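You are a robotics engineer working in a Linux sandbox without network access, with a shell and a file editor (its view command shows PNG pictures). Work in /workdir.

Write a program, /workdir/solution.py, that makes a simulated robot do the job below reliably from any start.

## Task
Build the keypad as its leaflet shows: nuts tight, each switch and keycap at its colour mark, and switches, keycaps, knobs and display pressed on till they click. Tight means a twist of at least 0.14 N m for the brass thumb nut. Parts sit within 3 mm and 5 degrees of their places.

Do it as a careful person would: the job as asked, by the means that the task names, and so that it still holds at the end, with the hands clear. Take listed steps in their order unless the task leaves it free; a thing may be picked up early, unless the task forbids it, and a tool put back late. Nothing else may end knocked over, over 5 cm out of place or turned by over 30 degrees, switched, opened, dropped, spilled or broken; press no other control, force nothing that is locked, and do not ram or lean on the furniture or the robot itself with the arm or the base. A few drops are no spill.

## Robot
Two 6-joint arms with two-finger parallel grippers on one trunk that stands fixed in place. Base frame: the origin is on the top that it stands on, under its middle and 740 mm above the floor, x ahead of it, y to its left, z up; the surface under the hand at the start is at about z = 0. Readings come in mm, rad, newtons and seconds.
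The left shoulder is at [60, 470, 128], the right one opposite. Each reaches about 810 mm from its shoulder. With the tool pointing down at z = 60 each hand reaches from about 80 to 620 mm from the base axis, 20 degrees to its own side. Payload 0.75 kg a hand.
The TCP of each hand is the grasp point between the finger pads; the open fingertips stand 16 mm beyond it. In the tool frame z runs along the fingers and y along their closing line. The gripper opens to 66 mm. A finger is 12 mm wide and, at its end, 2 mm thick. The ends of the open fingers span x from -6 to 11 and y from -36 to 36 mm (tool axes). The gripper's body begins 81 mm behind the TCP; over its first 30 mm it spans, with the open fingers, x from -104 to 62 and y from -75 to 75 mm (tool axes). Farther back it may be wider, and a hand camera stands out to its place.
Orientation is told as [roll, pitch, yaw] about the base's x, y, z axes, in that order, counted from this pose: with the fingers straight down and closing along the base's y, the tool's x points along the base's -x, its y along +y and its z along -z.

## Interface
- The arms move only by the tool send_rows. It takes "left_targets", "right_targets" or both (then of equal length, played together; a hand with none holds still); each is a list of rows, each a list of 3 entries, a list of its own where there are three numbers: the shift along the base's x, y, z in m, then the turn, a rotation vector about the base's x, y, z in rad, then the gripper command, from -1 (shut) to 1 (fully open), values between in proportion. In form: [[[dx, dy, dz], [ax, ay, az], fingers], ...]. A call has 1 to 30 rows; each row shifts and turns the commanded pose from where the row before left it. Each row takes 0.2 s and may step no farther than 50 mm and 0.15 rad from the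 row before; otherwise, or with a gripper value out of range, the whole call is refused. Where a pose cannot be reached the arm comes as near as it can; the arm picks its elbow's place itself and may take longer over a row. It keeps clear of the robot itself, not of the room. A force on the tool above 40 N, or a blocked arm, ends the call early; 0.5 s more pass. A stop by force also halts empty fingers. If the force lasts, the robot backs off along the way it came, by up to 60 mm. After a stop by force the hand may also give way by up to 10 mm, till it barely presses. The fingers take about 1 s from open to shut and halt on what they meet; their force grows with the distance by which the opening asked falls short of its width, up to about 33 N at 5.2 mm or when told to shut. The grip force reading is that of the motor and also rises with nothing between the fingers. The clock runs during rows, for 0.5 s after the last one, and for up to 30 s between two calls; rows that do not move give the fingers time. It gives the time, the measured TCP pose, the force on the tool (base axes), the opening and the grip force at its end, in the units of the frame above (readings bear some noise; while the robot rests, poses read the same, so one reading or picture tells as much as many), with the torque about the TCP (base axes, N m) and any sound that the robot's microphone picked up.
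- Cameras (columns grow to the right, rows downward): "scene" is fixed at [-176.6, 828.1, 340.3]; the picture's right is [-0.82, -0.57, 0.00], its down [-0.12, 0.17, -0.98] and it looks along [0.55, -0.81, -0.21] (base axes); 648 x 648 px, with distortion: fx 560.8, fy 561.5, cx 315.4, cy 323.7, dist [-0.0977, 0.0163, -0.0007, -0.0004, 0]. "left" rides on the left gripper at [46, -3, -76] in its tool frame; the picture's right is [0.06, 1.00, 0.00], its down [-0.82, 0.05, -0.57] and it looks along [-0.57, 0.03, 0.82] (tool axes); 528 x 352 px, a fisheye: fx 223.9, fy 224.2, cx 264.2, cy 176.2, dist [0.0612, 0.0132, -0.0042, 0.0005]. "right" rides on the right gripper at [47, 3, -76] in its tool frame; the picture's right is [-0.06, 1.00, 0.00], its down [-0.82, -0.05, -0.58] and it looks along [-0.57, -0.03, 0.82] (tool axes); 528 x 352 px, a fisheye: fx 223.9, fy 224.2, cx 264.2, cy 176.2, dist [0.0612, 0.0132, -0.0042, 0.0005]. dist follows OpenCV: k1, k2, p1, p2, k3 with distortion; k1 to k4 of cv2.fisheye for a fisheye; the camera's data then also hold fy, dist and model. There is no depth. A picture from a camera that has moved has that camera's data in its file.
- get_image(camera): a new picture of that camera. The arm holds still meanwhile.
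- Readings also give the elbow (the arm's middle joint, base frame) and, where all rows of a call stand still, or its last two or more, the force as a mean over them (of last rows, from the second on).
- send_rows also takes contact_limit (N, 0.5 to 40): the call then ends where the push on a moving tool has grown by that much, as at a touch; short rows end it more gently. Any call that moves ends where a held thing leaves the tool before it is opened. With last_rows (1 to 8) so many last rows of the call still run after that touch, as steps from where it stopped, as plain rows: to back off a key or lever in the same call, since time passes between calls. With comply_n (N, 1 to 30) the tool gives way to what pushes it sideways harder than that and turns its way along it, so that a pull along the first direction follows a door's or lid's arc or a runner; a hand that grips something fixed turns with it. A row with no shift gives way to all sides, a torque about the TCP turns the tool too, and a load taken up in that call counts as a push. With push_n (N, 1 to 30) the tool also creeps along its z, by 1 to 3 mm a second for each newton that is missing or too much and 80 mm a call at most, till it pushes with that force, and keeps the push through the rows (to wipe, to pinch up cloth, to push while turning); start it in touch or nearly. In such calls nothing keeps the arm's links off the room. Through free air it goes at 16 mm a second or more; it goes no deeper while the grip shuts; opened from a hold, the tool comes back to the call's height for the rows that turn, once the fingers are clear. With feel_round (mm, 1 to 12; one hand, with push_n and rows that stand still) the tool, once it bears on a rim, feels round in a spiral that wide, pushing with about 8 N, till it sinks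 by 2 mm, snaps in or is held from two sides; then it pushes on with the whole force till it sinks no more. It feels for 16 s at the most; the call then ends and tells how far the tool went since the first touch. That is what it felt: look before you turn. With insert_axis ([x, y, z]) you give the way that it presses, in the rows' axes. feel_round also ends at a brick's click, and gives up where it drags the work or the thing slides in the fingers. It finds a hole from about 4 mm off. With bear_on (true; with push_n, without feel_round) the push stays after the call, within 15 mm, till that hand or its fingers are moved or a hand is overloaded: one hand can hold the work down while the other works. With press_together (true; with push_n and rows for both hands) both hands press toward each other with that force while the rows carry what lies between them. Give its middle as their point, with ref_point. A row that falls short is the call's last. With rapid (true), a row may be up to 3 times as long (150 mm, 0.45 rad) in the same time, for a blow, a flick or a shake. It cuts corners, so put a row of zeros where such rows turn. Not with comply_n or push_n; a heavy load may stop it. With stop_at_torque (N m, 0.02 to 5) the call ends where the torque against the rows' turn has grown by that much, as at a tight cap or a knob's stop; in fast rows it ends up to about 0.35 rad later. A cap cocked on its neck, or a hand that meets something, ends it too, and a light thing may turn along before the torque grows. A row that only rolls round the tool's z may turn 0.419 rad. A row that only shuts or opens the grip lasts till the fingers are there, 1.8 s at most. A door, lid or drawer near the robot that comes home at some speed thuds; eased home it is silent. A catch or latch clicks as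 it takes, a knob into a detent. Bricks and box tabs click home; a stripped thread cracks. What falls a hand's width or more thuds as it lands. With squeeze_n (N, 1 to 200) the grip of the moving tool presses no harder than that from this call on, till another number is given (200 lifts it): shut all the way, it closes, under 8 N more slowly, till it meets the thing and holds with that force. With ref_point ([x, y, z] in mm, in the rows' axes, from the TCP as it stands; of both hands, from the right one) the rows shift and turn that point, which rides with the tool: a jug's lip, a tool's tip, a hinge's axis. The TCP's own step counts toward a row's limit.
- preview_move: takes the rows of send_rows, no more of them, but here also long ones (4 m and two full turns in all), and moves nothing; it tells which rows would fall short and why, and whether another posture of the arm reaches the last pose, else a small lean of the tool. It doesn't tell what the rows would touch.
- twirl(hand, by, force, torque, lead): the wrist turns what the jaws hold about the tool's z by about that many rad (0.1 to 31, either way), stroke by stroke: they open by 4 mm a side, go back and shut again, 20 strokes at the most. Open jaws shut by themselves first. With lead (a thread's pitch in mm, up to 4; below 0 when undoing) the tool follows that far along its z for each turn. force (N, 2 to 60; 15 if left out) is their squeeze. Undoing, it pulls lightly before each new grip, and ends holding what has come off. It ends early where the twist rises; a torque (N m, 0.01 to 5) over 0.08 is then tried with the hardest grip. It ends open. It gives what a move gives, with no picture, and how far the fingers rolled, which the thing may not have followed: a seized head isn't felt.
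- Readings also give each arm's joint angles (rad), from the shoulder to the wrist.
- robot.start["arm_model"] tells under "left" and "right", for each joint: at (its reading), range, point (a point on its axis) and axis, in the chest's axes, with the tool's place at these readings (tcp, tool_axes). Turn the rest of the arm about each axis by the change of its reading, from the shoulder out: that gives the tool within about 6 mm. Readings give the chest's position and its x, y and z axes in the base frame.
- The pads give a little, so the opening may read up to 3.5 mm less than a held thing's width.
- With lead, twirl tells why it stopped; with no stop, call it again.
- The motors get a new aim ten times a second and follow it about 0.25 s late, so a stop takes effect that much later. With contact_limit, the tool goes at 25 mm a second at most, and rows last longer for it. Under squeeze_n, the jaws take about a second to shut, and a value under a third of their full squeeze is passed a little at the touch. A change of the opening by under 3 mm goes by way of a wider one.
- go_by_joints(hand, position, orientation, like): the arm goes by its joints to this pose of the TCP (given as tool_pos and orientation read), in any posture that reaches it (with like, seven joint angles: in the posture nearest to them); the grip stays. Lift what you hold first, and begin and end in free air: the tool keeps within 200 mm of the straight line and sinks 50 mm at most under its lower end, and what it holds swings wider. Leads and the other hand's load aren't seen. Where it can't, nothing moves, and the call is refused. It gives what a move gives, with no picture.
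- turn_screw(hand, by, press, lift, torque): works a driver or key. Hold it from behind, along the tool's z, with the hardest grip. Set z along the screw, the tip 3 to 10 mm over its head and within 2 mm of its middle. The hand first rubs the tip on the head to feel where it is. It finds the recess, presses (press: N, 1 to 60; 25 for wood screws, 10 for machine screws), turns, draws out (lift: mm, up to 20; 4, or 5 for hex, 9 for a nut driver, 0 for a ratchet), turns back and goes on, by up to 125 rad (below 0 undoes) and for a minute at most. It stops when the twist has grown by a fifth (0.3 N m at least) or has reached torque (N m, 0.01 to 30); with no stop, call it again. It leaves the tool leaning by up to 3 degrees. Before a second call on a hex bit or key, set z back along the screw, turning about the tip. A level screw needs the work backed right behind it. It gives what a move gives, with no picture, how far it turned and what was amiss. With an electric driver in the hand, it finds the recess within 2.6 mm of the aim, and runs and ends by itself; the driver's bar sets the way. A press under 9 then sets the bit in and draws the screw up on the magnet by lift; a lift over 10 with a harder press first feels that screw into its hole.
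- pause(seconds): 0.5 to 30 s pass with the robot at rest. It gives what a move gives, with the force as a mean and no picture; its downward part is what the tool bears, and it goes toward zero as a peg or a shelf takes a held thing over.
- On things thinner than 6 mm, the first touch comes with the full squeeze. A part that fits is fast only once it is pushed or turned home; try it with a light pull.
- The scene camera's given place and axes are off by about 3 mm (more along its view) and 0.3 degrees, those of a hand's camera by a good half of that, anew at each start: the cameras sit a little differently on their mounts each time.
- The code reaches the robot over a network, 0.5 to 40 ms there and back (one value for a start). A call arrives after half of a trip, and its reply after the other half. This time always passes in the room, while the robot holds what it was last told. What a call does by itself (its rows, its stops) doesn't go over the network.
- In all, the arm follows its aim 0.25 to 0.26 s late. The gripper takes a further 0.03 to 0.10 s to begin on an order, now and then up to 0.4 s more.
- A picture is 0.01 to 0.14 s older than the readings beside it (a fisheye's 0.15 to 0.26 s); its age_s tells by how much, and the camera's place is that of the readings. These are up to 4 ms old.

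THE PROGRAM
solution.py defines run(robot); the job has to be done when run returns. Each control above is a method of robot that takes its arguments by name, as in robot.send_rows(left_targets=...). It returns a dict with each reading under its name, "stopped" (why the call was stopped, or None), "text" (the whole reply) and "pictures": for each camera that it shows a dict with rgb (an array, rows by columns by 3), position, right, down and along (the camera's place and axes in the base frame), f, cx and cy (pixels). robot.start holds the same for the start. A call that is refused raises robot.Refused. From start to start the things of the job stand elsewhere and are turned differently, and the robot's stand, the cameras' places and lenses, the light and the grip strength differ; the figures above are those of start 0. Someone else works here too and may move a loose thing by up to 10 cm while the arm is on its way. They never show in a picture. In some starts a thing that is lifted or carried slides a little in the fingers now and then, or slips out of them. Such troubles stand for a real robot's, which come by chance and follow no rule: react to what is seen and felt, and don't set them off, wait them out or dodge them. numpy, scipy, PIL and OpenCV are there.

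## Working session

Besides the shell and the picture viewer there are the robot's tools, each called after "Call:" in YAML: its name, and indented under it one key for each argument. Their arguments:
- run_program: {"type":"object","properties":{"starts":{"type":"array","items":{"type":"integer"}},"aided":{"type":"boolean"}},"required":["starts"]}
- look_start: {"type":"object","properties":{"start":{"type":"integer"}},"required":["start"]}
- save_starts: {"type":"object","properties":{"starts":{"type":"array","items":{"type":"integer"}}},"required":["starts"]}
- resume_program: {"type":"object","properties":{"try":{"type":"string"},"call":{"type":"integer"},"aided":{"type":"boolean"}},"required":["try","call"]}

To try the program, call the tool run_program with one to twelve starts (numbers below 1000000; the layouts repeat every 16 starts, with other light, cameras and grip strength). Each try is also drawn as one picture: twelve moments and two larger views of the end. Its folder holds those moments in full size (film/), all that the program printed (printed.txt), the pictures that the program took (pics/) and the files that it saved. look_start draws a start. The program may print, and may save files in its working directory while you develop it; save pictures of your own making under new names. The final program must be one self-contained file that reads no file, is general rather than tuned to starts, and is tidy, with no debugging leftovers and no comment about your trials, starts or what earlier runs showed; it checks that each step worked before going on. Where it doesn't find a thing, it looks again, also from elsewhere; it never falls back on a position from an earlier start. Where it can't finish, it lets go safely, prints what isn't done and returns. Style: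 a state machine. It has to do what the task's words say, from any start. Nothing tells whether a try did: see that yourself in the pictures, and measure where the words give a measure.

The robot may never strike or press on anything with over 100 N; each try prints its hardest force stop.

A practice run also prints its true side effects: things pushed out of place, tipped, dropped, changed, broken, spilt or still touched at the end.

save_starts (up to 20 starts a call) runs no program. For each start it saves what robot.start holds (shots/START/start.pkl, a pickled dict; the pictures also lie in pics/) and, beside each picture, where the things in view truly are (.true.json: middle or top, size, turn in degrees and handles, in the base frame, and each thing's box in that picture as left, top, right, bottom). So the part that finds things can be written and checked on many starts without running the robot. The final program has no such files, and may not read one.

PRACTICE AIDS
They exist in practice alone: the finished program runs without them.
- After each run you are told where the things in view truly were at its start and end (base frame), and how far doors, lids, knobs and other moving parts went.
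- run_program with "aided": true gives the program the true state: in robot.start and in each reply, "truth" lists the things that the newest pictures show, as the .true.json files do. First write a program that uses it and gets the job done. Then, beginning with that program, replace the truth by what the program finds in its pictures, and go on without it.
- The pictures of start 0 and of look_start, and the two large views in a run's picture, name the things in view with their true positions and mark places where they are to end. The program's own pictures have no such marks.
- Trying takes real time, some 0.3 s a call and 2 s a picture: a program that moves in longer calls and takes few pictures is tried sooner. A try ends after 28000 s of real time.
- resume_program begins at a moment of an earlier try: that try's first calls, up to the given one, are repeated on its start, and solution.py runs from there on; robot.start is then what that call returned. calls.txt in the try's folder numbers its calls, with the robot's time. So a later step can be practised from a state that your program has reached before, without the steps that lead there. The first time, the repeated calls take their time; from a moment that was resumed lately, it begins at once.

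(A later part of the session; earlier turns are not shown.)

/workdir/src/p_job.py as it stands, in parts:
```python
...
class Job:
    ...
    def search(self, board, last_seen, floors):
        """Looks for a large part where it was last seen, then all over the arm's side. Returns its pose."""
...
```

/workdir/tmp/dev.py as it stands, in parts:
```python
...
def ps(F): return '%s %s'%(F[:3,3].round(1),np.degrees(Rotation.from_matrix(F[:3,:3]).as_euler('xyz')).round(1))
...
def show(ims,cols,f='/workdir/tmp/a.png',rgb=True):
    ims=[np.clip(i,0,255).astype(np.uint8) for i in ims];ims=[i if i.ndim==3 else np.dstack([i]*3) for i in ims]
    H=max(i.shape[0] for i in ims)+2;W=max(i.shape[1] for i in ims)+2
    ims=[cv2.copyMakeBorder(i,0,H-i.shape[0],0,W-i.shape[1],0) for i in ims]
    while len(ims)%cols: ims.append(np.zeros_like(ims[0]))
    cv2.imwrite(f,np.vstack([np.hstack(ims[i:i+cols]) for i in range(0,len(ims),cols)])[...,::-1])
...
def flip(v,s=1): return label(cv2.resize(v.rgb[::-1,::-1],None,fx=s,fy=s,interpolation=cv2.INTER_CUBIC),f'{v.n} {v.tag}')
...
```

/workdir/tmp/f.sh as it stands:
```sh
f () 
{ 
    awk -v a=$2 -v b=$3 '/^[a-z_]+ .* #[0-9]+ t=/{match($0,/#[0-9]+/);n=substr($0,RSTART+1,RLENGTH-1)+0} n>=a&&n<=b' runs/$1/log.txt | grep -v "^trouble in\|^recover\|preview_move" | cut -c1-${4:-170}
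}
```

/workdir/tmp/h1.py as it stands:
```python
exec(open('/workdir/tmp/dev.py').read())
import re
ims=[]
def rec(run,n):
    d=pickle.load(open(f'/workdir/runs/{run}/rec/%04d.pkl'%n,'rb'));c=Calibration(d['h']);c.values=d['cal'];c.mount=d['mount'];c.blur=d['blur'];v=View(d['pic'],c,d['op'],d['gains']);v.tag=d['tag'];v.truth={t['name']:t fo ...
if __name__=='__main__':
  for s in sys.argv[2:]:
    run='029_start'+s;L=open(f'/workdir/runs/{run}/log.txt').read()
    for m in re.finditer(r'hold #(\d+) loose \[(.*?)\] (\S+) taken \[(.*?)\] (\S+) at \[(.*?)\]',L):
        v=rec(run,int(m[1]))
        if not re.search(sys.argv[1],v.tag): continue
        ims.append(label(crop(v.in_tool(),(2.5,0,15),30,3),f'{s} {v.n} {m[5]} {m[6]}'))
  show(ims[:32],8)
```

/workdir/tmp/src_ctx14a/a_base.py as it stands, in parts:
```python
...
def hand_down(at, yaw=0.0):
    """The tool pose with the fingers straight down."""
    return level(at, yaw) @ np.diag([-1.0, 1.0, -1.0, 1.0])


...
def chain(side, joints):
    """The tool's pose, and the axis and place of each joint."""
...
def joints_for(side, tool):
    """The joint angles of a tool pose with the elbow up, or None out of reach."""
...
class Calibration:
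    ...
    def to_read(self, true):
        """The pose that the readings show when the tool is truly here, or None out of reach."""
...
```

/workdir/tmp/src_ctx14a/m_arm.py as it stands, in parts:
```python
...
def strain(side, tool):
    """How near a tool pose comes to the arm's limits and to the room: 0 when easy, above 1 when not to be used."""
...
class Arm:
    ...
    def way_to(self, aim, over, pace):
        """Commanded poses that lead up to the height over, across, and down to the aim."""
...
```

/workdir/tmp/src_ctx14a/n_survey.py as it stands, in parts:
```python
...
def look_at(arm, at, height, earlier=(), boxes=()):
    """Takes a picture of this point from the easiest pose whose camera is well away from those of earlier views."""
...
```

```bash
cd /workdir; . tmp/f.sh; f 032_start97 565 730 200 | grep -v "^    land\|awkward\|case #" | head -44
```

```text
find_part green switch #566 t=1086 cpu=104 wall=1762
  inspect ('switch', 'green') [ 104. -355.    8.] [572] {'swigre': 0.87, 'capgre': 0.77} [ 104.1 -354.6    0. ] [ 0.   0.  45.7]
pick_part green switch #572 t=1095 cpu=105 wall=1775
  grip cost 3.27 direct False gap 39.0 [ 106.1 -343.1   20.6] [-0. 30. 80.]
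  pre #578 [ 104.7 -354.7    0. ] [ 0.  0. 46.] 1.04
  pre #580 [ 104.7 -354.5    0. ] [ 0.   0.  46.3] 0.98
  shut 13.5 off [ 0.59  0.5  -0.59 -0.   -0.   -0.01]
  #586 send_rows  | stopped in row 3 (right hand): the held thing left the tool; the commanded pose is now the measured one
TROUBLE the green switch is no longer in the hand 
  #587 send_rows  | right hand out of reach, approached as far as the arm can: row 1 (row 1: the arm would meet the robot's body; short by 7.0 mm and 0.0 rad)
lose_part green switch #587 t=1120 cpu=106 wall=1805
the green switch slipped out of the fingers
  #593 send_rows  | the right upper arm leant on something, up to 29 N stopped in row 26 (right hand): the arm was blocked (upper arm on something outside); the commanded pose is now the measured one
TROUBLE the right arm was stopped on its way: stopped in row 26 (right hand): the arm was blocked (upper arm on something outside); the commanded pose is now the measured one 
  #594 send_rows  | the right upper arm leant on something, up to 19 N
  #595 go_by_joints  | the right upper arm leant on something, up to 20 N
find_part green switch #595 t=1135 cpu=107 wall=1823
  inspect ('switch', 'green') [ 331. -117.   13.] [598] {'capgre': 1.05} 
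find_part green switch #598 t=1139 cpu=108 wall=1829
TROUBLE the green switch had to be searched for anew 
find_part green switch #632 t=1221 cpu=139 wall=1959
  inspect ('switch', 'green') [ 114. -371.   12.] [637, 641] {'swigre': 0.73, 'capgre': 0.75} [ 101.8 -370.5   -0.2] [ 2.4 -1.9 81.5]
find_part green switch #641 t=1237 cpu=146 wall=1989
TROUBLE the green switch had to be searched for anew 
find_part green switch #676 t=1326 cpu=178 wall=2143
  #680 send_rows  | right hand out of reach, approached as far as the arm can: row 13 (row 13: the arm would meet the robot's body; short by 5.0 mm and 0.0 rad)
TROUBLE the right arm was stopped on its way: out of reach 
find_part green switch #682 t=1338 cpu=178 wall=2156
TROUBLE the green switch had to be searched for anew 
find_part green switch #717 t=1420 cpu=207 wall=2289
  #721 send_rows  | right hand out of reach, approached as far as the arm can: row 13 (row 13: the arm would meet the robot's body; short by 5.0 mm and 0.0 rad)
TROUBLE the right arm was stopped on its way: out of reach 
find_part green switch #723 t=1432 cpu=208 wall=2301
TROUBLE the green switch had to be searched for anew 
```

```bash
cd /workdir; cat > tmp/vr.py <<'EOF'
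import re,glob,sys,collections
C=collections.Counter()
for f in sorted(glob.glob('/workdir/runs/%s_start*/log.txt'%sys.argv[1])):
    T=re.split(r'\n(?=[a-z_]+ .*#\d+ t=)',open(f).read())
    for b in T:
        h=b.split('\n')[0]
        if not h.startswith(('press_part','press_again')):
            if 'pop' in b and 'heard' in b: print(f.split('/')[3],h[:40],'OTHER',re.findall(r'heard: ([a-z, ]+)',b))
            continue
        seq=[]
        for l in b.split('\n')[1:]:
            m=re.search(r'heard: ((?:snap|pop|click|thud|, )+)',l)
            if m: seq.append(m[1])
            if 'variant' in l: seq.append('V'+l.split()[-1])
            if 'felt round' in l: seq.append('FR')
            if 'pressed' in l: seq.append('|')
        kind=h.split()[2];s=' '.join(seq);C[h.split()[0],kind,s]+=1
        if 'pop' in s: print(f.split('/')[3],h[:40],s)
for k,v in sorted(C.items()): print(k,v)
EOF
python3 tmp/vr.py 032
```

```text
032_start100 press_part blue cap #1044 t=2151 cpu=310 snap | V0 pop
032_start100 press_again blue cap #1056 t=2165 cpu=31 | pop, snap pop snap, snap V0.5
032_start102 press_part brown cap #869 t=1791 cpu=209 pop snap, snap | V0.5
032_start102 press_part yellow cap #1087 t=2248 cpu=2 pop snap, snap | V0.5
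032_start108 press_part brown cap #1199 t=2562 cpu=42 pop snap snap | V0
032_start108 press_part blue cap #1228 t=2616 cpu=431 | snap pop FR V0
032_start108 press_again blue cap #1242 t=2648 cpu=43 | pop snap, snap V0
032_start109 press_part white cap #1145 t=2357 cpu=35 | snap pop FR V0
032_start109 press_again white cap #1161 t=2392 cpu=3 | pop snap, snap V0
032_start96 pick_part white cap #975 t=1881 cpu=253  OTHER ['pop', 'pop']
032_start96 press_again yellow switch #999 t=1940 cp | pop snap V1
032_start96 press_again yellow switch #1027 t=1978 c | pop snap V0
032_start96 press_again green switch #1058 t=2020 cp | pop snap V1
032_start96 press_again white switch #1087 t=2059 cp | pop snap V0
032_start96 press_again red cap #1171 t=2182 cpu=262 | pop snap pop V0.5
032_start96 press_again white cap #1309 t=2438 cpu=2 | pop V0
032_start96 press_again green cap #1391 t=2558 cpu=3 | pop V0.5
032_start96 press_again yellow cap #1475 t=2688 cpu= | pop pop snap, snap V0.5
('press_again', 'cap', '| V0') 3
('press_again', 'cap', '| V0.5') 2
('press_again', 'cap', '| pop V0') 1
('press_again', 'cap', '| pop V0.5') 1
('press_again', 'cap', '| pop pop snap, snap V0.5') 1
('press_again', 'cap', '| pop snap pop V0.5') 1
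('press_again', 'cap', '| pop snap, snap V0') 2
('press_again', 'cap', '| pop, snap pop snap, snap V0.5') 1
('press_again', 'display', '| V1') 1
('press_again', 'knob', '| V0') 1
('press_again', 'knob', '| V1') 1
('press_again', 'switch', '| pop snap V0') 2
('press_again', 'switch', '| pop snap V1') 2
('press_part', 'cap', 'pop snap snap | V0') 1
('press_part', 'cap', 'pop snap, snap | V0.5') 2
('press_part', 'cap', 'snap | V0') 21
('press_part', 'cap', 'snap | V0 pop') 1
('press_part', 'cap', 'snap | V0.5') 33
('press_part', 'cap', '| snap FR V0') 1
('press_part', 'cap', '| snap FR V0.5') 1
('press_part', 'cap', '| snap pop FR V0') 2
('press_part', 'display', 'snap | V0') 7
('press_part', 'display', 'snap | V1') 3
('press_part', 'knob', 'snap | V0') 10
('press_part', 'knob', 'snap | V1') 6
('press_part', 'knob', '| snap FR V0') 1
('press_part', 'knob', '| snap FR V1') 1
('press_part', 'switch', 'snap | V0') 34
('press_part', 'switch', 'snap | V1') 29
('press_part', 'switch', '| FR') 1
('press_part', 'switch', '| snap FR V0') 1
('press_part', 'switch', '| snap FR V1') 1
```

```bash
cd /workdir; . tmp/f.sh; f 032_start96 955 1722 150 | grep -v "^    land\|awkward\|case #\|gain\|hover miss\|^check_hold\|^align_part\|on seat" | sed 's/send_rows  | //; s/ cpu.*//' | head -150
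```

```text
  hold #959 loose [-0.6 -0.   0.5 -0.1  2.   0.1] 0.61 taken [-0.6 -0.   0. ] 0.60 at [ 2.1 -0.  18.4]
  #962 stopped in row 13 (right hand): the held thing left the tool; the commanded pose is now the measured one
TROUBLE the right arm was stopped on its way: stopped in row 13 (right hand): the held thing left the tool; the commanded pose is now the measured one
lose_part white cap #964 t=1848
the white cap slipped out of the fingers
find_part white cap #971 t=1860
  inspect ('cap', 'white') [274. -64.  12.] [973, 975] {'swiwhi': 0.81, 'capwhi': 1.11} [273.8 -64.5  17. ] [-177.2   -0.3   33.8]
pick_part white cap #975 t=1881
  grip cost 3.54 direct False gap 32.4 [271.5 -61.2  28.2] [  0.4 -27.2 -56.3]
  pre #977 [273.9 -64.5  17.2] [-179.7    0.3  124. ] 0.95
  pre #979 [273.9 -64.5  17.3] [-179.6    0.7  124. ] 0.77
  #983 heard: pop
  #985 heard: pop
  shut 17.0 off [-1.18 -2.31  0.36  0.02 -0.   -0.01]
set_part_down white cap #986 t=1913
  hold #988 loose [-5.9  0.2 -1.6 -0.  -7.3  0. ] 0.33 taken [-6.8  0.2  0. ] 0.27 at [-6.9  0.2 11.5]
  set down [ 305.2 -225.8   18. ] [180.  -64.1 180. ] tool [ 306.  -226.    31.4] [ 0.  34.4  0. ]
    felt after 5.3 lost 2.2 push 5.3
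check_part yellow switch #997 t=1936
  regrip 14.3 -2
    press lightly 0.0 0.1/3 0.1/8 0.1/4 0.1/8 0.1/11 0.2/14 0.2/16 0.2/19
  #1019 heard: pop
  drawn up 2.0 -3
  #1021 heard: snap
    variant 1
DONE yellow switch failures 0
check_part yellow switch #1025 t=1976
  regrip 14.2 -2
    press lightly 0.0 0.0/3 0.1/8 0.1/10 0.1/13 0.1/10 0.1/15 0.1/17 0.2/20
  #1046 heard: pop
  #1047 heard: snap
  drawn up 3.2 -2
    variant 0
DONE yellow switch failures 0
check_part green switch #1056 t=2018
  regrip 14.3 -2
    press lightly 0.0 0.0/5 0.0/8 0.0/8 0.1/12 0.1/14 0.1/14 0.1/17 0.1/20
  #1079 heard: pop
  drawn up 1.7 -3
  #1081 heard: snap
    variant 1
DONE green switch failures 0
check_part white switch #1085 t=2058
  regrip 14.4 -2
    press lightly 0.0 0.0/2 0.1/7 0.1/6 0.1/10 0.1/13 0.1/15 0.2/16 0.2/20
  #1107 heard: pop
  drawn up 2.2 -3
  #1110 heard: snap
    variant 0
DONE white switch failures 0
check_part blue cap #1113 t=2098
  regrip 16.3 -2
    press lightly 0.0 0.1/1 0.5/5 0.6/10 0.6/11 0.6/13 0.6/14 0.7/16
  drawn up 2.0 -2
    variant 0.5
DONE blue cap failures 0
check_part brown cap #1139 t=2139
  regrip 16.7 -2
    press lightly 0.0 0.5/3 1.6/6 1.7/10 1.7/11 1.7/13 1.7/14 1.7/16 1.8/19
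  drawn up 1.8 -2
    variant 0.5
DONE brown cap failures 0
check_part red cap #1169 t=2180
  regrip 16.6 -2
    press lightly 0.0 0.0/5 0.0/8 0.0/8 0.0/10
  #1185 heard: pop
  #1186 heard: snap
  #1188 heard: pop
  drawn up 1.5 -3
    variant 0.5
TROUBLE the red cap popped out 
check_part red cap #1195 t=2218
  regrip 16.3 -3
    press lightly 0.0 0.1/3 0.3/6 0.3/9 0.4/10 0.4/12 0.4/14 0.4/16 0.5/18
  drawn up 1.5 -3
    variant 0
DONE red cap failures 1
find_part white cap #1222 t=2256
  inspect ('cap', 'white') [ 297. -222.   12.] [1224, 1226] {'swiwhi': 0.79, 'nutbra': 0.69, 'capwhi': 1.06} [ 297.1 -222.2   16.4] [179.9  -2.1  82.1
pick_part white cap #1226 t=2266
  grip cost 3.62 direct False gap 32.4 [ 296.4 -227.1   27.7] [ -0.1 -32.1  82.1]
  pre #1228 [ 296.8 -222.3   18. ] [179.7  -0.8 -97.9] 0.84
  pre #1230 [ 296.7 -222.4   18.3] [179.9  -0.5 -97.8] 0.74
  shut 17.0 off [ 0.04  0.7   0.16 -0.01 -0.   -0.  ]
set_part_down white cap #1235 t=2293
  hold #1237 loose [-1.  -0.   1.1  0.2  0.  -0.3] 0.56 taken [-0.4  0.   0. ] 0.54 at [ 0.8  0.  11.3]
  set down [ 298.9 -226.    18.3] [180.  -61.5 180. ] tool [ 305.5 -226.    27.5] [ 0.  31.5  0. ]
    felt after 8.7 lost 1.3 push 3.1
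find_part white cap #1247 t=2317
  inspect ('cap', 'white') [ 297. -226.   15.] [1249, 1251] {'swiwhi': 0.59, 'capwhi': 0.93} [ 301.  -225.5   16. ] [106.2   1.8 -86.3]
pick_part white cap #1251 t=2326
  grip cost 1.93 direct False gap 32.4 [ 291.6 -226.5   28.6] [  2.2 -36.2   2.4]
  pre #1254 [ 301.3 -225.5   18. ] [ 177.   -73.9 -175.1] 0.68
  pre #1256 [ 301.3 -225.4   18. ] [ 179.4  -74.  -177. ] 0.70
  shut 16.7 off [ 0.19 -0.17 -0.7  -0.    0.01  0.  ]
set_part_down white cap #1262 t=2351
  hold #1264 loose [-0.3  0.   0.7 -0.1  1.8  0.1] 0.50 taken [-0.2  0.1  0. ] 0.48 at [-1.   0.1 14.1]
  set down [ 298.9 -225.9   13.4] [  0. -38.   0.] tool [ 305.5 -226.    25.9] [ 0.  31.5  0. ]
    felt after 9.9 lost 2.6 push 6.7
find_part white cap #1275 t=2376
  inspect ('cap', 'white') [ 301. -225.   12.] [1277, 1279] {'capwhi': 1.0} [ 301.1 -224.9    7.2] [ 3.5  0.1 -0.1]
pick_part white cap #1279 t=2385
  grip cost 0.00 direct True gap 32.4 [ 304.6 -224.9   27.7] [ 0.   0.  -0.1]
  pre #1281 [ 300.7 -224.6    8. ] [ 0.   0.  -0.4] 0.86
  pre #1283 [ 301.1 -224.8    8. ] [ 0.   0.  -0.3] 0.83
  shut 16.4 off [-1.21 -0.13 -1.38 -0.    0.   -0.  ]
  hold #1291 loose [-0.2 -0.1  0.7 -0.   1.4  0. ] 0.62 taken [-0.  -0.1  0. ] 0.61 at [ 2.2 -0.1 18.3]
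press_part white cap #1297 t=2426
  #1302 heard: snap
    press lightly 12.8 1.6/-1 5.0/-1 7.9/3 8.0/5 8.8/6 8.8/11
  pressed 1 [0.1 0.  2.7]
    variant 0.5
DONE white cap failures 7
check_part white cap #1307 t=2437
  regrip 16.5 -3
    press lightly 0.0 0.1/3 0.1/8 0.1/10 0.1/11 0.1/14 0.2/16 0.3/18
  #1326 heard: pop
  drawn up 2.2 -4
    variant 0
TROUBLE the white cap popped out 
check_part white cap #1335 t=2474
  regrip 16.3 -4
    press lightly 0.0 0.1/2 0.4/8 0.4/8 0.5/12 0.4/9 0.5/14 0.6/16
  drawn up 2.0 -4
    variant 0
DONE white cap failures 8
find_part green cap #1359 t=2508
  inspect ('cap', 'green') [ 305. -154.   13.] [1361] {'capgre': 1.07} [ 304.9 -154.     8. ] [0.  0.  0.8]
pick_part green cap #1361 t=2511
  grip cost 0.00 direct True gap 32.4 [ 308.4 -153.9   27.7] [0.  0.  0.8]
  pre #1363 [ 305.  -154.1    8. ] [0.  0.  0.7] 1.07
  pre #1365 [ 305.2 -153.8    8. ] [0.  0.  0.1] 1.02
  shut 16.4 off [ 0.32  0.53 -0.38 -0.   -0.    0.  ]
  hold #1372 loose [-0.1 -0.1  0.4  0.1  1.2  0. ] 0.75 taken [ 0.  -0.1  0. ] 0.74 at [ 3.8 -0.1 19.3]
press_part green cap #1378 t=2545
  #1384 heard: snap
    press lightly 13.0 2.2/-0 5.1/-0 7.0/-1 9.3/3 9.5/8 10.3/6 10.4/10
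  pressed 1 [0.2 0.  1.3]
    variant 0.5
DONE green cap failures 0
check_part green cap #1389 t=2557
  regrip 16.5 -4
    press lightly 0.0 0.0/6 0.1/9 0.1/9 0.1/12 0.1/14 0.1/15 0.2/16
  #1408 heard: pop
  drawn up 2.0 -5
    variant 0.5
TROUBLE the green cap popped out 
check_part green cap #1418 t=2596
  regrip 16.7 -5
    press lightly 0.0 0.1/2 0.2/4 0.3/9 0.4/11 0.4/13 0.4/15 0.5/16
```

```bash
cd /workdir; . tmp/f.sh; for a in "100 1044 1075" "108 1228 1262" "109 1145 1180" "96 1475 1500"; do set -- $a; echo "== $1"; f 032_start$1 $2 $3 150 | grep -v "^    land\|awkward\|case #\|gain\|hover miss\|^check_hold\|^align_part\|on seat" | sed 's/send_rows  | //; s/ cpu.*//' | sed '/^find_part/,$d'; done; for s in 102 108; do grep -B2 -A8 "heard: pop" runs/032_start$s/log.txt | grep -v "land\|case #" | head -24 | cut -c1-150; done
```

```text
== 100
press_part blue cap #1044 t=2151
  #1051 heard: snap
    press lightly 13.2 3.2/0 6.1/1 8.1/1 9.3/2 9.6/6 9.7/8 10.8/13
  pressed 1 [-0.4  0.6  1.1]
    variant 0
  #1052 heard: pop
DONE blue cap failures 0
check_part blue cap #1054 t=2163
  regrip 16.4 -1
    press lightly 0.0 0.2/1 1.3/3 1.5/8 1.5/11 1.6/13 1.6/15 1.8/16
  #1074 heard: pop, snap
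  #1075 heard: pop
  drawn up 1.5 -2
  #1076 heard: snap, snap
    variant 0.5
DONE blue cap failures 0
== 108
press_part blue cap #1228 t=2616
    press lightly 13.0 0.1/0 1.9/0 4.2/0 6.4/1 8.9/0 10.5/2 11.1/10
  pressed 0 [-2.1  0.6  0.5]
  #1236 heard: snap
  #1237 the right tool went since the first touch: [0.2, -0.2, -0.4] heard: pop
  felt round 1 [-1.6 -0.1 -0.5]
    variant 0
DONE blue cap failures 0
check_part blue cap #1240 t=2647
  regrip 15.5 -1
    press lightly 0.0 0.2/3 0.2/4 0.4/9 0.4/10 0.4/12 0.4/14 0.4/14 0.5/17
  #1266 heard: pop
  drawn up 2.3 -2
  #1267 heard: snap, snap
    variant 0
DONE blue cap failures 0
== 109
press_part white cap #1145 t=2357
    press lightly 13.0 1.4/3 2.6/2 3.8/2 7.0/2 7.2/2 9.0/1 9.8/8 9.9/8 10.0/10
  pressed 0 [ 0.4 -1.5  1.7]
  #1155 heard: snap
  #1156 the right tool went since the first touch: [0.6, 0.6, -0.6] heard: pop
  felt round 1 [ 0.2 -1.6  0.4]
    variant 0
DONE white cap failures 1
check_part white cap #1159 t=2391
  regrip 16.4 -1
    press lightly 0.0 0.0/0 0.1/3 0.2/7 0.3/10 0.3/9 0.4/12 0.4/13 0.5/15 0.5/14 0.5/16
  #1186 heard: pop
  drawn up 2.0 -2
  #1187 heard: snap, snap
    variant 0
DONE white cap failures 1
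== 96
  regrip 16.8 -5
    press lightly 0.0 0.0/3 0.1/8 0.0/6 0.1/11 0.1/13 0.1/15 0.2/17
  #1494 heard: pop
  #1495 heard: pop
  drawn up 2.5 -7
  #1497 heard: snap, snap
    variant 0.5
DONE yellow cap failures 0
  hover miss [ 0.2 -0.3  0.9 -0.2 -0.  -0. ]
press_part brown cap #869 t=1791 cpu=209 wall=2812
  #874 send_rows  | heard: pop
  #876 send_rows  | heard: snap, snap
    press lightly 12.4 1.6/-1 2.0/-0 3.5/1 5.6/-0 8.2/2 8.4/2 10.4/7
  pressed 2 [-0.3 -0.   0.7]
    variant 0.5
DONE brown cap failures 0
  awkward 0.36 goal None None
find_part blue cap #880 t=1804 cpu=209 wall=2829
  inspect ('cap', 'blue') [ 344. -278.   13.] [882] {'capblu': 1.04} [ 343.8 -278.     8. ] [ 0.   0.  17.7]
--
  hover miss [-0.3 -0.2  0.8 -0.  -0.2 -0.1]
press_part yellow cap #1087 t=2248 cpu=271 wall=3549
  #1093 send_rows  | heard: pop
  #1094 send_rows  | heard: snap, snap
    press lightly 12.5 1.2/0 2.5/1 4.2/-0 5.4/-1 6.2/1 7.7/3 9.6/7
  pressed 2 [ 0.3 -0.1  1.6]
    variant 0.5
DONE yellow cap failures 0
  awkward 0.39 goal None None
find_part purple display #1098 t=2260 cpu=271 wall=3566
  inspect ('display', 'purple') [ 333. -443.    4.] [1100, 1102] {'dispur': 1.04} [ 333.3 -442.6   -0.8] [   0.7   -0.1 -147.9]
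  hover miss [-0.4  0.1 -0.2 -0.3  0.  -0.3]
press_part brown cap #1199 t=2562 cpu=427 wall=4032
  #1203 send_rows  | heard: pop
  #1204 send_rows  | heard: snap
  #1206 send_rows  | heard: snap
    press lightly 13.5 1.8/1 3.2/0 6.7/1 8.6/2 9.5/4 9.7/8 10.9/10
  pressed 2 [-1.1  0.   1.3]
    variant 0
DONE brown cap failures 1
  awkward 0.36 goal None None
find_part blue cap #1209 t=2574 cpu=427 wall=4051
--
  pressed 0 [-2.1  0.6  0.5]
  #1236 send_rows  | heard: snap
  #1237 send_rows  | the right tool went since the first touch: [0.2, -0.2, -0.4] heard: pop
  felt round 1 [-1.6 -0.1 -0.5]
    variant 0
DONE blue cap failures 0
  awkward 0.36 goal None None
check_part blue cap #1240 t=2647 cpu=431 wall=4185
  on seat 1.00 [-1.2  0.1] blue
press_again blue cap #1242 t=2648 cpu=431 wall=4189
--
    press lightly 0.0 0.2/3 0.2/4 0.4/9 0.4/10 0.4/12 0.4/14 0.4/14 0.5/17
```

```bash
cd /workdir; grep "case #" runs/032_start96/log.txt | awk -F'#' '$2+0>900 && $2+0<1000' | tail -4; sed -n '/^CASE = /,/^def /p' src/d_boards.py | head -40; grep -n "def block" -A6 src/*.py; grep -n "def stack" -A12 src/d_boards.py; cat > tmp/v1.py <<'EOF'
__name__='x'
exec(open('/workdir/tmp/h1.py').read())
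ims=[]
for n in (973,975,977,979):
    v=rec('032_start96',n);ims.append(flip(v))
show(ims,2)
EOF
python3 tmp/v1.py
```

```text
  case #961 [309.4 -15.1   9.2] [  0.    0.2 -36.2] by [-0.3 -0.3 -0.8] 0.79 0.65 [154  34] [191  47] newest 0.77
  case #999 [309.4 -14.7   9.4] [  0.    0.1 -36.1] by [-0.3  0.2  0.2] 0.80 0.69 [163  38] [199  50] newest 0.80
CASE = Board("case", (244, 70, 10), (0, 0, 0),
             [Outline("dark", square(244, 70, 10), 10), Outline("orange", RIM, 5.5)],
             [block(RIM, 10) + INSET],
             [("dark", square(244, 64, 10, (0, -3)), 1), ("orange", RIM, 10)])
CIRCUIT = Board("circuit board", (232, 56, 1.6), (0, STUD_Y + 13, 10),
                [Outline("green", square(232, 56, 1.6), 1.6)]
                + [Outline("plain", ring, ring[0, 2] - 1.6, step=2.0) for ring in COMPONENTS]
                + [Outline("green", circle(5.8, 1.6, (x, -13)), 1.6, hole=True) for x in STUD_X],
                [block(ring, 1) + INSET for ring in COMPONENTS] + [block(square(7, 7, 20, at), 2) for at in ENCODERS],
                [("green", square(232, 56, 1.6), 1)] + [("green", ring, -6) for ring in COMPONENTS])
DAMPER = Board("damper", (172, 28, 3), (0, STUD_Y, 11.6),
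               [Outline("pink", square(172, 28, 3), 3), Outline("pink", square(112.6, 16.6, 3), 3, hole=True)]
               + [Outline("pink", circle(5.8, 3, (x, 0)), 3, hole=True) for x in STUD_X], [],
               [("pink", square(172, 28, 3), 1), ("pink", square(112, 16, 3), -1.5)])
PLATE = Board("switch plate", (176, 31, 2), (0, STUD_Y, 14.6),
              [Outline("dark", square(176, 31, 2), 2)]
              + [Outline("bright", ring, step=1.5) for colour, ring in MARKS.items() if colour != "brown"], [],
              [("dark", square(176, 31, 2), 1), ("dark", square(190, 45, 2), -0.4)]
              + [(colour, MARKS[colour], 10) for colour in ("red", "blue", "green", "yellow")])
BOARDS = (CIRCUIT, DAMPER, PLATE)


def stack(boards, blocks=()):
src/d_boards.py:27:def block(ring, bottom):
src/d_boards.py-28-    """The lowest and the highest corner of the box under a ring."""
src/d_boards.py-29-    return np.array([np.r_[ring.min(axis=0)[:2], bottom], ring.max(axis=0)])
src/d_boards.py-30-
src/d_boards.py-31-
src/d_boards.py-32-class Outline:
src/d_boards.py-33-    """Points on the top edge of a solid or of a hole in it; the look tells the solid from what lies beside it."""
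94:def stack(boards, blocks=()):
95-    """The case with these boards on it, as one part."""
96-    outlines, blocks = list(CASE.outlines), CASE.blocks + list(blocks)
97-    for board in boards:
98-        blocks += [entry + board.seat for entry in board.blocks]
99-        blocks.append(block(square(*board.size), 0) + board.seat + INSET)
100-        shown = {CIRCUIT: board.outlines[:-2], DAMPER: board.outlines[:PLATE not in boards], PLATE: board.outlines[1:]}[board]
101-        outlines += [outline.shifted(board.seat) for outline in shown]
102-    areas = [("green", square(232, 56, 11.6, CIRCUIT.seat[:2]), 1), ("orange", RIM, 10),
103-             ("green", square(*PLATE.size, PLATE.seat[:2]), -1)]
104-    return Board("keypad", CASE.size, CASE.seat, outlines, blocks, areas if boards else CASE.areas)
105-
106-
```

View /workdir/tmp/a.png

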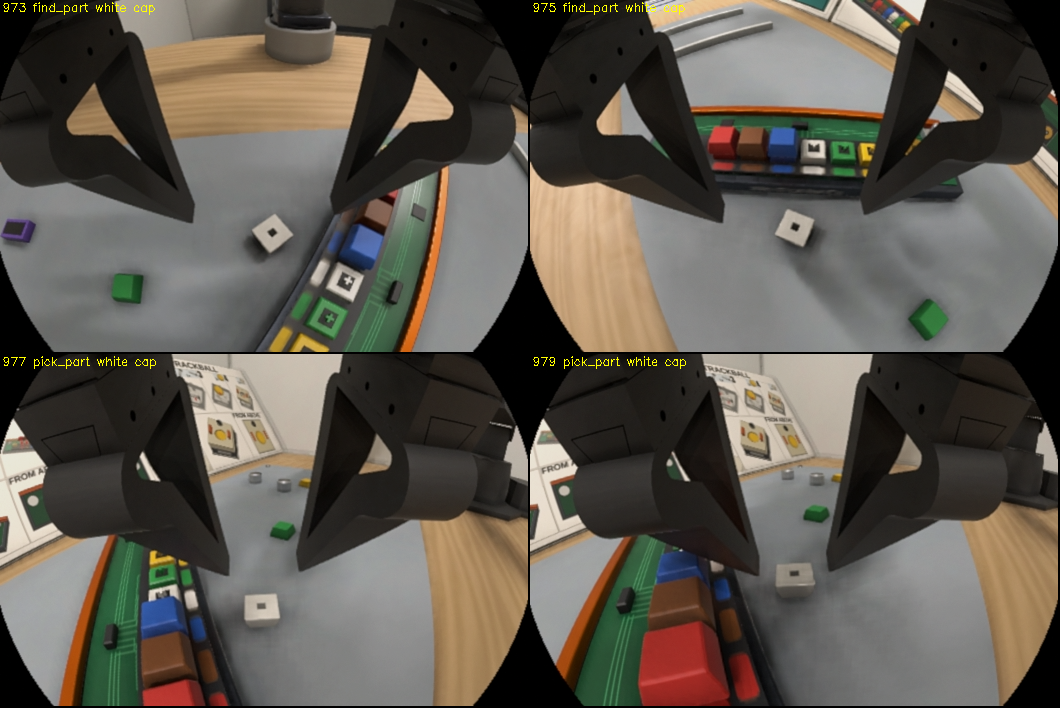

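```bash
cd /workdir; cat src/b_view.py; sed -n 60,170p src/a_base.py | grep -n "^def \|^[A-Z_]* =" ; sed -n 1,30p src/d_boards.py; sed -n 106,125p src/d_boards.py
```

```text
# ---------------------------------------------------------------- pictures

TIPS = np.array([3.5, 0, 16.2])     # the middle of the fingertips in the tool's frame
# The outline of the +y finger as its camera sees it, y counted from the pad.
FINGER_OUTLINE = np.array([(13.67, 13.44, -10), (8.46, 2, 16.16), (8.46, 0, 16.16), (-1.35, 0, 16.16),
                           (-23.81, 6.31, -45)])
FINGER_ROOT = np.array([(-25, 5, -62), (-30, 6, -80), (-30, 70, -80), (21, 70, -50), (20.5, 40, -35), (19, 14, -33),
                        (18, 18, -22)])
MAT_GREY = 140.0
MAT_TOP = 8.0


def sample(image, pixels):
    pixels = np.atleast_2d(pixels).astype(np.float32)
    grid = pixels if pixels.ndim == 3 else pixels[None]
    values = cv2.remap(image, grid, None, cv2.INTER_LINEAR, borderMode=cv2.BORDER_REPLICATE)
    return values if pixels.ndim == 3 else values[0]


def trace(corners, step=4.0, margin=0.0):
    """Points along a line through the corners, and the line's direction at each."""
    points, directions = [], []
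    for start, end in zip(corners[:-1], corners[1:]):
        length = np.linalg.norm(end - start)
        if length > 2 * margin:
            along = np.linspace(margin, length - margin, max(2, int(length / step)))
            points.append(start + np.outer(along / length, end - start))
            directions.append(np.tile((end - start) / length, (len(along), 1)))
    return np.vstack(points), np.vstack(directions)


def find_edges(score, pixels, normals, reach):
    """For each pixel: how far along its normal the score falls most steeply, and by how much."""
    steps = np.arange(-reach - 1.5, reach + 1.51, 0.5)
    profile = sample(score, pixels[:, None] + normals[:, None] * steps[None, :, None])
    fall, steps = profile[:, :-4] - profile[:, 4:], steps[2:-2]
    best = 1 + np.argmax((fall * (1 - 0.3 * (steps / reach) ** 2))[:, 1:-1], axis=1)
    before, peak, after = (fall[np.arange(len(pixels)), best + k] for k in (-1, 0, 1))
    shift = np.clip(0.5 * (before - after) / np.minimum(before - 2 * peak + after, -1e-6), -1, 1)
    return steps[best] + 0.5 * shift, peak


class View:
    """A picture of a hand camera, with the arm's joints and opening at that moment."""

    def __init__(self, picture, calibration, opening, gains=(1, 1, 1)):
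        self.calibration, self.opening = calibration, opening
        self.raw = np.asarray(picture["rgb"], np.uint8)
        self.focal = np.array([picture["f"], picture["fy"]])
        self.centre = np.array([picture["cx"], picture["cy"]])
        self.bend = np.array(picture["dist"][:4], float)
        camera = pose(picture["position"])
        camera[:3, :3] = Rotation.from_matrix(np.array([picture[k] for k in ("right", "down", "along")]).T).as_matrix()
        self.joints = joints_for(calibration.side, camera @ inverse(MOUNTS[calibration.side]))
        self.refresh(gains)

    def refresh(self, gains):
        """Takes over the white balance and the calibration as it now stands."""
        self.rgb = self.raw * np.asarray(gains, np.float32)
        self.tool = self.calibration.true_pose(self.joints)
        self.camera = self.tool @ self.calibration.mount
        self.blur = self.calibration.blur
        self.free = self._free_pixels()
        self.scores = {}

    def _free_pixels(self):
        """1 where the picture shows the room, 0 on the fingers and outside the lens."""
        free = np.zeros(self.raw.shape[:2], np.uint8)
        cv2.circle(free, tuple(int(c) for c in self.centre), 250, 1, -1)
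        free[[0, 1, -2, -1]] = 0
        outline = np.vstack([FINGER_OUTLINE, FINGER_ROOT, FINGER_OUTLINE[:1]])
        fingers = np.zeros_like(free)
        for sign in (1, -1):
            points = trace((outline + (0, self.opening / 2, 0)) * (1, sign, 1))[0]
            pixels = self.project(points, self.calibration.mount)
            cv2.fillPoly(fingers, [np.round(pixels * 8).astype(np.int32)], 1, shift=3)
        return (free & (1 - cv2.dilate(fingers, np.ones((3, 3), np.uint8)))).astype(np.float32)

    def blank(self, points, margin=3):
        """Leaves out the pixels of a thing in the hand."""
        hull = cv2.convexHull(np.round(self.project(points)).astype(np.int32))
        covered = cv2.fillConvexPoly(np.zeros(self.free.shape, np.uint8), hull, 1)
        self.free = self.free * (1 - cv2.dilate(covered, np.ones((2 * margin + 1, 2 * margin + 1), np.uint8)))

    def in_tool(self):
        """The same picture with the tool's frame for its world."""
        view = copy(self)
        view.tool, view.camera = np.eye(4), self.calibration.mount
        return view

    def _bent(self, angle):
        (k1, k2, k3, k4), power = self.bend, angle * angle
        return angle * (1 + power * (k1 + power * (k2 + power * (k3 + power * k4))))

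    def project(self, points, camera=None):
        camera = self.camera if camera is None else camera
        local = (points - camera[:3, 3]) @ camera[:3, :3]
        aside = np.hypot(local[..., 0], local[..., 1]) + 1e-9
        stretch = self._bent(np.minimum(np.arctan2(aside, local[..., 2]), 1.6)) / aside
        return self.centre + self.focal * local[..., :2] * stretch[..., None]

    def rays(self, pixels):
        """The direction of each pixel in the camera's own axes."""
        flat = (np.asarray(pixels, float) - self.centre) / self.focal
        radius = np.linalg.norm(flat, axis=-1, keepdims=True) + 1e-9
        angles = np.linspace(0, 1.5, 300)
        angle = np.interp(radius, self._bent(angles), angles)
        return np.concatenate([flat / radius * np.sin(angle), np.cos(angle)], axis=-1)

    def on_plane(self, rays, height, camera=None):
        """Where rays of this camera meet a level plane."""
        camera = self.camera if camera is None else camera
        rays = rays @ camera[:3, :3].T
        return camera[:3, 3] + rays * ((height - camera[2, 3]) / np.minimum(rays[..., 2], -0.05))[..., None]

    def shows(self, pixels):
        return sample(self.free, pixels) > 0.99

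    def edge_normals(self, points, directions, camera=None):
        """The pixels of points on edges, and unit normals toward the right of each edge's run."""
        pixels = self.project(points, camera)
        run = unit(self.project(points + 0.1 * directions, camera) - pixels)
        return pixels, np.c_[-run[:, 1], run[:, 0]]


def fit_mount(calibration, views):
    """Finds where the camera truly sits on the hand, and its blur, from the outline of the open fingers."""
    view = views[0]
    darkness = -np.percentile([v.raw.max(axis=2) for v in views], 60, axis=0).astype(np.float32)
    opening = np.mean([v.opening for v in views])
    points, directions = trace(FINGER_OUTLINE + (0, opening / 2, 0), step=1.5, margin=2.5)
    points, directions = np.vstack([points, points * (1, -1, 1)]), np.vstack([directions, directions * (-1, 1, -1)])
    nominal, shift = MOUNTS[calibration.side], np.zeros(6)
    for reach in (12, 12, 8, 5, 3, 2, 2):
        pixels, normals = view.edge_normals(points, directions, nudged(nominal, shift))
        offsets, strength = find_edges(darkness, pixels, normals, reach)
        found = pixels + normals * offsets[:, None]

        def errors(values):
            return np.sum((view.project(points, nudged(nominal, values)) - found) * normals, axis=1)[strength > 15]

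        here, slopes = jacobian(errors, shift, [0.01] * 3 + [1e-4] * 3)
        shift = shift + robust_step(slopes, here, reach / 3, shift, [1.7] * 3 + [0.002] * 3)
    calibration.mount = nudged(nominal, shift)
    contrast = sample(darkness, found - 4 * normals) - sample(darkness, found + 4 * normals)
    sharpness = np.median((strength / np.maximum(contrast, 1))[contrast > 40])
    calibration.blur = float(np.clip(1 / ndtri(0.5 + min(sharpness, 0.95) / 2) + 0.15, 0.7, 2.5))


def ground_grid(low, high, height, step):
    """A grid of points on a level plane; rows run along x, columns along y."""
    xs, ys = np.meshgrid(np.arange(low[0], high[0], step), np.arange(low[1], high[1], step), indexing="ij")
    return np.stack([xs, ys, np.full_like(xs, height, dtype=float)], axis=-1)


def white_balance(views):
    """The gains that turn the mat a neutral grey."""
    points, colours = ground_grid((260, -380), (440, 380), MAT_TOP, 6.0).reshape(-1, 3), []
    for view in views:
        pixels = view.project(points[np.linalg.norm(points - view.camera[:3, 3], axis=1) < 300])
        if len(pixels):
            colours.append(sample(view.raw, pixels)[view.shows(pixels)])
    return MAT_GREY / np.median(np.vstack(colours), axis=0)
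4:def nudged(frame, step):
11:def step_to(start, goal):
16:def unit(vectors):
20:def first(entry):
24:def jacobian(function, values, steps):
31:def robust_step(slopes, errors, scale, offsets, spreads, trust=1):
40:SHOULDERS = {"left": np.array([60.0, 470.0, 128.0]), "right": np.array([60.0, -470.0, 128.0])}
41:FEET = [((0, 0), 65), ((60, -470), 100), ((60, 470), 100)]      # of the robot's pole and arms, as middle and radius
42:LINKS = [((0, 0, 0), 2), ((0, 0, 0), 1), ((59.55, 0, 300), 1), ((0, 0, 300), 2), ((0, 0, 0), 1), ((0, 0, 0), 2)]
43:WRIST_TO_TCP = 199.8
44:MOUNTS = {"left": pose((46.5, -2.8, -76.48), np.radians([-28.10, -26.45, 83.61])),
48:def beside_feet(points):
53:def chain(side, joints):
63:def joints_for(side, tool):


# ---------------------------------------------------------------- the large parts, followed by their outlines

def score_image(view, name):
    """An image that is high on things of this look and low around them."""
    if name not in view.scores:
        red, green, blue = cv2.split(view.rgb)
        brightest = np.maximum(np.maximum(red, green), blue)
        greenness = 2 * np.maximum(green - np.maximum(red, blue), 0)
        view.scores.update(green=greenness, plain=-greenness,
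                           pink=np.maximum(np.minimum(red - green, 3 * (blue - green) + 30), 0),
                           orange=np.maximum(red - green / 2 - blue / 2, 0), bright=brightest, dark=-brightest)
    return view.scores[name]


def square(length, width, height=0.0, middle=(0, 0)):
    corners = np.array([(-1, -1), (1, -1), (1, 1), (-1, 1)]) * (length / 2, width / 2) + middle
    return np.c_[corners, np.full(4, height)]


def circle(diameter, height, middle=(0, 0)):
    angles = np.arange(18) * np.pi / 9
    return np.c_[diameter / 2 * np.c_[np.cos(angles), np.sin(angles)] + middle, np.full(18, height)]


def block(ring, bottom):
    """The lowest and the highest corner of the box under a ring."""
    return np.array([np.r_[ring.min(axis=0)[:2], bottom], ring.max(axis=0)])


def hidden(eye, points, blocks):
    """Which points the blocks hide from the eye."""
    result = np.zeros(len(points), bool)
    toward = eye - points
    toward[np.abs(toward) < 1e-6] = 1e-6
    for low, high in blocks:
        first, second = (low - points) / toward, (high - points) / toward
        enter, leave = np.minimum(first, second).max(axis=1), np.maximum(first, second).min(axis=1)
        result |= (enter < leave) & (leave > 0.01) & (enter < 1)
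    return result


def measure_outlines(view, board, frame, reach):
    """Finds the outlines near where they are expected.

    Returns the points in the part's frame, where the picture has them, weighted edge normals, whether they lie on
    edges that run along or across the part, and how many points of either sort should have shown."""
    eye = apply(inverse(frame), view.camera[:3, 3])
    rows, expected = [], 0
```

```bash
cd /workdir; ls runs/032_start97 | head; sed -n '584,597p' runs/032_start97/calls.txt | cut -c1-260; sed -n 99,135p src/a_base.py; cat > tmp/v1.py <<'EOF'
__name__='x'
exec(open('/workdir/tmp/h1.py').read())
import glob
ims=[]
for f in sorted(glob.glob('/workdir/runs/032_start97/rec/*.pkl')):
    n=int(f[-8:-4])
    if 570<=n<=598 or 636<n<642:
        v=rec('032_start97',n);print(n,ps(v.tool@hand_down((0,0,0))),v.joints.round(2));ims.append(flip(v))
show(ims[:1]+ims[-3:],2)
EOF
python3 tmp/v1.py; . tmp/f.sh; f 032_start97 580 595 260 | grep -v "  land"; grep -n "preview" runs/032_start97/log.txt | awk -F'#' '$2+0>586 && $2+0<722' | cut -c1-220
```

```text
calls.txt
film
film.png
log.txt
pics
printed.txt
rec
solution.py
584 1116.8 s send_rows
585 1118.1 s send_rows
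586 1119.2 s send_rows
587 1119.9 s send_rows
588 1121.6 s send_rows
589 1121.8 s preview_move
590 1126.8 s send_rows
591 1126.8 s get_image
592 1127.0 s preview_move
593 1132.7 s send_rows
594 1134.4 s send_rows
595 1135.1 s go_by_joints
596 1135.6 s preview_move
597 1139.4 s send_rows
SHOULDERS = {"left": np.array([60.0, 470.0, 128.0]), "right": np.array([60.0, -470.0, 128.0])}
FEET = [((0, 0), 65), ((60, -470), 100), ((60, 470), 100)]      # of the robot's pole and arms, as middle and radius
LINKS = [((0, 0, 0), 2), ((0, 0, 0), 1), ((59.55, 0, 300), 1), ((0, 0, 300), 2), ((0, 0, 0), 1), ((0, 0, 0), 2)]
WRIST_TO_TCP = 199.8
MOUNTS = {"left": pose((46.5, -2.8, -76.48), np.radians([-28.10, -26.45, 83.61])),
          "right": pose((46.42, 2.8, -76.28), np.radians([-26.89, -28.56, 90.22]))}


def beside_feet(points):
    """How far points lie from the robot's feet, seen from above."""
    return np.min([np.linalg.norm(points[..., :2] - middle, axis=-1) - radius for middle, radius in FEET], axis=0)


def chain(side, joints):
    """The tool's pose, and the axis and place of each joint."""
    frame, axes, places = pose(SHOULDERS[side]), [], []
    for angle, (offset, axis) in zip(joints, LINKS):
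        frame = frame @ pose(offset, angle * np.eye(3)[axis])
        axes.append(frame[:3, axis])
        places.append(frame[:3, 3])
    return frame @ pose((0, 0, WRIST_TO_TCP)), np.array(axes), np.array(places)


def joints_for(side, tool):
    """The joint angles of a tool pose with the elbow up, or None out of reach."""
    wrist = tool[:3, 3] - WRIST_TO_TCP * tool[:3, 2] - SHOULDERS[side]
    upper, lower, crook = np.hypot(59.55, 300), 300.0, np.arctan2(59.55, 300)
    span = np.linalg.norm(wrist)
    if not 60 < span < upper + lower:
        return None
    bend = np.arccos((span ** 2 - upper ** 2 - lower ** 2) / (2 * upper * lower))
    lean = np.arccos(wrist[2] / span) - np.arctan2(lower * np.sin(bend), upper + lower * np.cos(bend))
    swing = np.arctan2(wrist[1], wrist[0])
    rest = (inverse(level((0, 0, 0), swing) @ pose(turn=(0, lean + bend, 0))) @ tool)[:3, :3]
    return np.array([swing, lean - crook, bend + crook, np.arctan2(rest[1, 2], rest[0, 2]),
                     np.arccos(np.clip(rest[2, 2], -1, 1)), np.arctan2(rest[2, 1], -rest[2, 0])])

572 [ 161.5 -323.5   61.6] [   0.2   -0.2 -150.2] [ 0.97 -0.43  2.59 -0.1   1.03 -2.62]
578 [ 106.4 -344.2   55.8] [ 0.1 30.  80.3] [ 1.3  -0.15  2.48 -0.14  1.37 -0.01]
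580 [ 107.1 -343.3   31.9] [ 0.3 30.3 80.3] [ 1.29 -0.07  2.51 -0.14  1.27 -0.01]
591 [ 111.9 -351.8  130.4] [-0.3 28.  30.2] [ 0.9  -0.4   2.39  0.08  1.65  0.41]
598 [ 328.5 -122.3   60.2] [  0.7   0.  149.9] [ 0.92  0.39  1.62 -0.1   1.19 -1.64]
637 [ 183.9 -371.9   65.2] [   0.2    0.4 -179.4] [ 0.69 -0.54  2.64 -0.1   1.07 -2.4 ]
641 [ 172.7 -336.8   61.8] [   0.2   -0.1 -150.1] [ 0.88 -0.45  2.6  -0.1   1.03 -2.72]
  #587 send_rows  | right hand out of reach, approached as far as the arm can: row 1 (row 1: the arm would meet the robot's body; short by 7.0 mm and 0.0 rad)
lose_part green switch #587 t=1120 cpu=106 wall=1805
the green switch slipped out of the fingers
  #593 send_rows  | the right upper arm leant on something, up to 29 N stopped in row 26 (right hand): the arm was blocked (upper arm on something outside); the commanded pose is now the measured one
TROUBLE the right arm was stopped on its way: stopped in row 26 (right hand): the arm was blocked (upper arm on something outside); the commanded pose is now the measured one 
  #594 send_rows  | the right upper arm leant on something, up to 19 N
  #595 go_by_joints  | the right upper arm leant on something, up to 20 N
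  awkward 0.09 goal None None
find_part green switch #595 t=1135 cpu=107 wall=1823
  inspect ('switch', 'green') [ 331. -117.   13.] [598] {'capgre': 1.05} 
348:  #589 preview_move  | every row is in reach
349:  #592 preview_move  | every row is in reach
358:  #596 preview_move  | every row is in reach
366:  #633 preview_move  | right hand would fall short: row 27, 28 (row 27: the arm would meet the robot's body; short by 16.0 mm and 0.0 rad; no clear posture reaches the last pose from here)
367:  #634 preview_move  | every row is in reach
368:  #638 preview_move  | right hand would fall short: row 27, 28 (row 27: the arm would meet the robot's body; short by 16.0 mm and 0.0 rad; no clear posture reaches the last pose from here)
369:  #639 preview_move  | every row is in reach
377:  #677 preview_move  | right hand would fall short: row 27, 28 (row 27: the arm would meet the robot's body; short by 16.0 mm and 0.0 rad; no clear posture reaches the last pose from here)
378:  #678 preview_move  | every row is in reach
390:  #718 preview_move  | right hand would fall short: row 27, 28 (row 27: the arm would meet the robot's body; short by 16.0 mm and 0.0 rad; no clear posture reaches the last pose from here)
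391:  #719 preview_move  | every row is in reach
```

View /workdir/tmp/a.png

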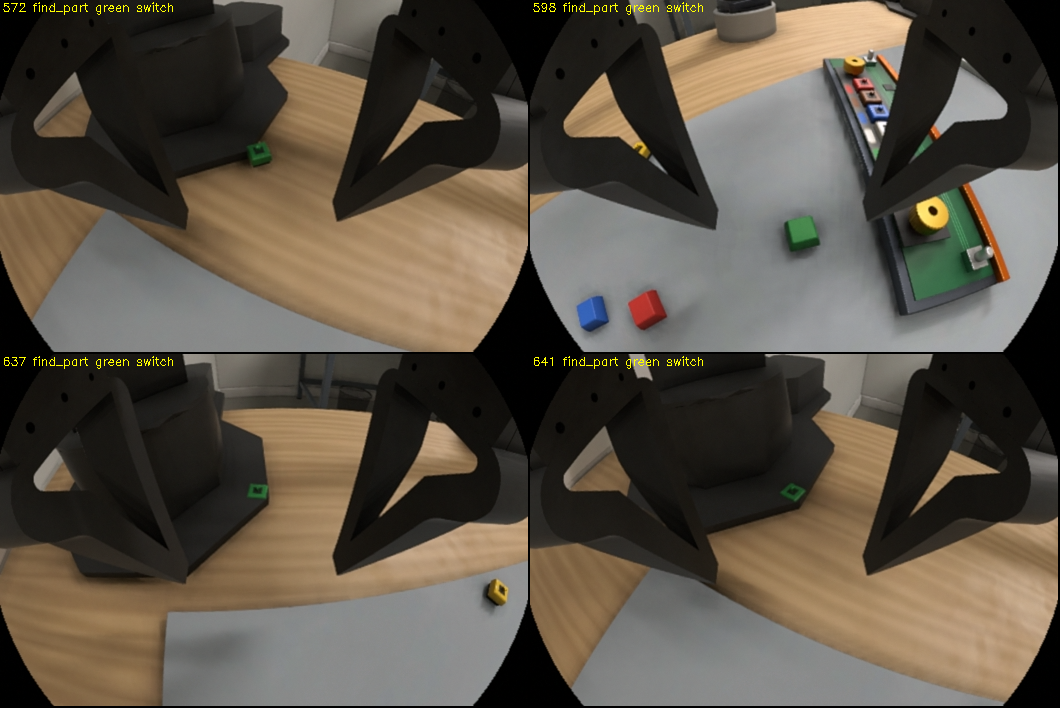

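```bash
cd /workdir; grep -l "leant on" runs/0[23]*_start*/log.txt 2>/dev/null | tr '\n' ' '; grep -h "leant on" runs/03*_start*/log.txt runs/029*_start*/log.txt | cut -c1-120 | sort | uniq -c | head; cat > tmp/v1.py <<'EOF'
__name__='x'
exec(open('/workdir/tmp/h1.py').read())
v=rec('032_start97',591)
class R: start={'right_tool_pos':[0,0,0],'right_orientation':[0,0,0]}
a=Arm(R(),'right');a.calibration=v.calibration;a.aim=chain('right',v.joints)[0]
def el(T): j=joints_for('right',T);return round(abs(-470+300*np.sin(j[1])*np.sin(j[0])))
def go(tool):
    aims=a.way_to(a.to_read(tool),100,40);print(ps(tool@hand_down((0,0,0))),strain('right',tool),[el(x) for x in aims])
a.can_go=lambda t:True;a.go=go;a.look=lambda:None
for at in ((105,-354,15),(104,-358,15),(100,-350,15)): look_at(a,np.array(at,float),100,[v])
import glob
for run in ('032_start97','032_start98','032_start107','032_start126'):
    E=[(el(chain('right',w.joints)[0]),w.n) for w in (rec(run,int(f[-8:-4])) for f in glob.glob(f'/workdir/runs/{run}/rec/*.pkl')) if w.calibration.side=='right']
    print(run,sorted(E)[-5:])
EOF
python3 tmp/v1.py
```

```text
runs/025_start23/log.txt runs/025_start28/log.txt runs/032_start97/log.txt       1   #593 send_rows  | the right upper arm leant on something, up to 29 N stopped in row 26 (right hand): the arm was block
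      1   #594 send_rows  | the right upper arm leant on something, up to 19 N
      1   #595 go_by_joints  | the right upper arm leant on something, up to 20 N
[ 171.5 -354.   131.2] [  0.   0. 180.] 0.9118261799962284 [536, 510, 483, 454, 458, 462, 466, 469, 473, 477, 480, 484, 487, 491, 494, 497, 500, 503, 506, 509, 512, 515, 518, 520, 547, 574, 599, 599]
[ 161.6 -391.2  131.2] [  0.   0. 150.] 0.9139578674337627 [536, 510, 483, 454, 459, 464, 469, 473, 477, 482, 486, 489, 493, 496, 499, 502, 505, 507, 509, 511, 534, 557, 579, 600, 600]
[ 166.5 -350.   131.2] [  0.   0. 180.] 1.1733496721004115 [536, 510, 483, 454, 458, 462, 466, 469, 473, 477, 480, 484, 487, 491, 494, 498, 501, 504, 507, 510, 514, 517, 520, 522, 550, 578, 604, 604]
032_start97 [(569, 502), (569, 763), (571, 641), (573, 767), (574, 572)]
032_start98 [(538, 56), (540, 42), (551, 484), (551, 489), (567, 487)]
032_start107 [(539, 875), (540, 42), (557, 873), (559, 870), (568, 682)]
032_start126 [(541, 898), (541, 937), (542, 703), (542, 820), (544, 1026)]
```

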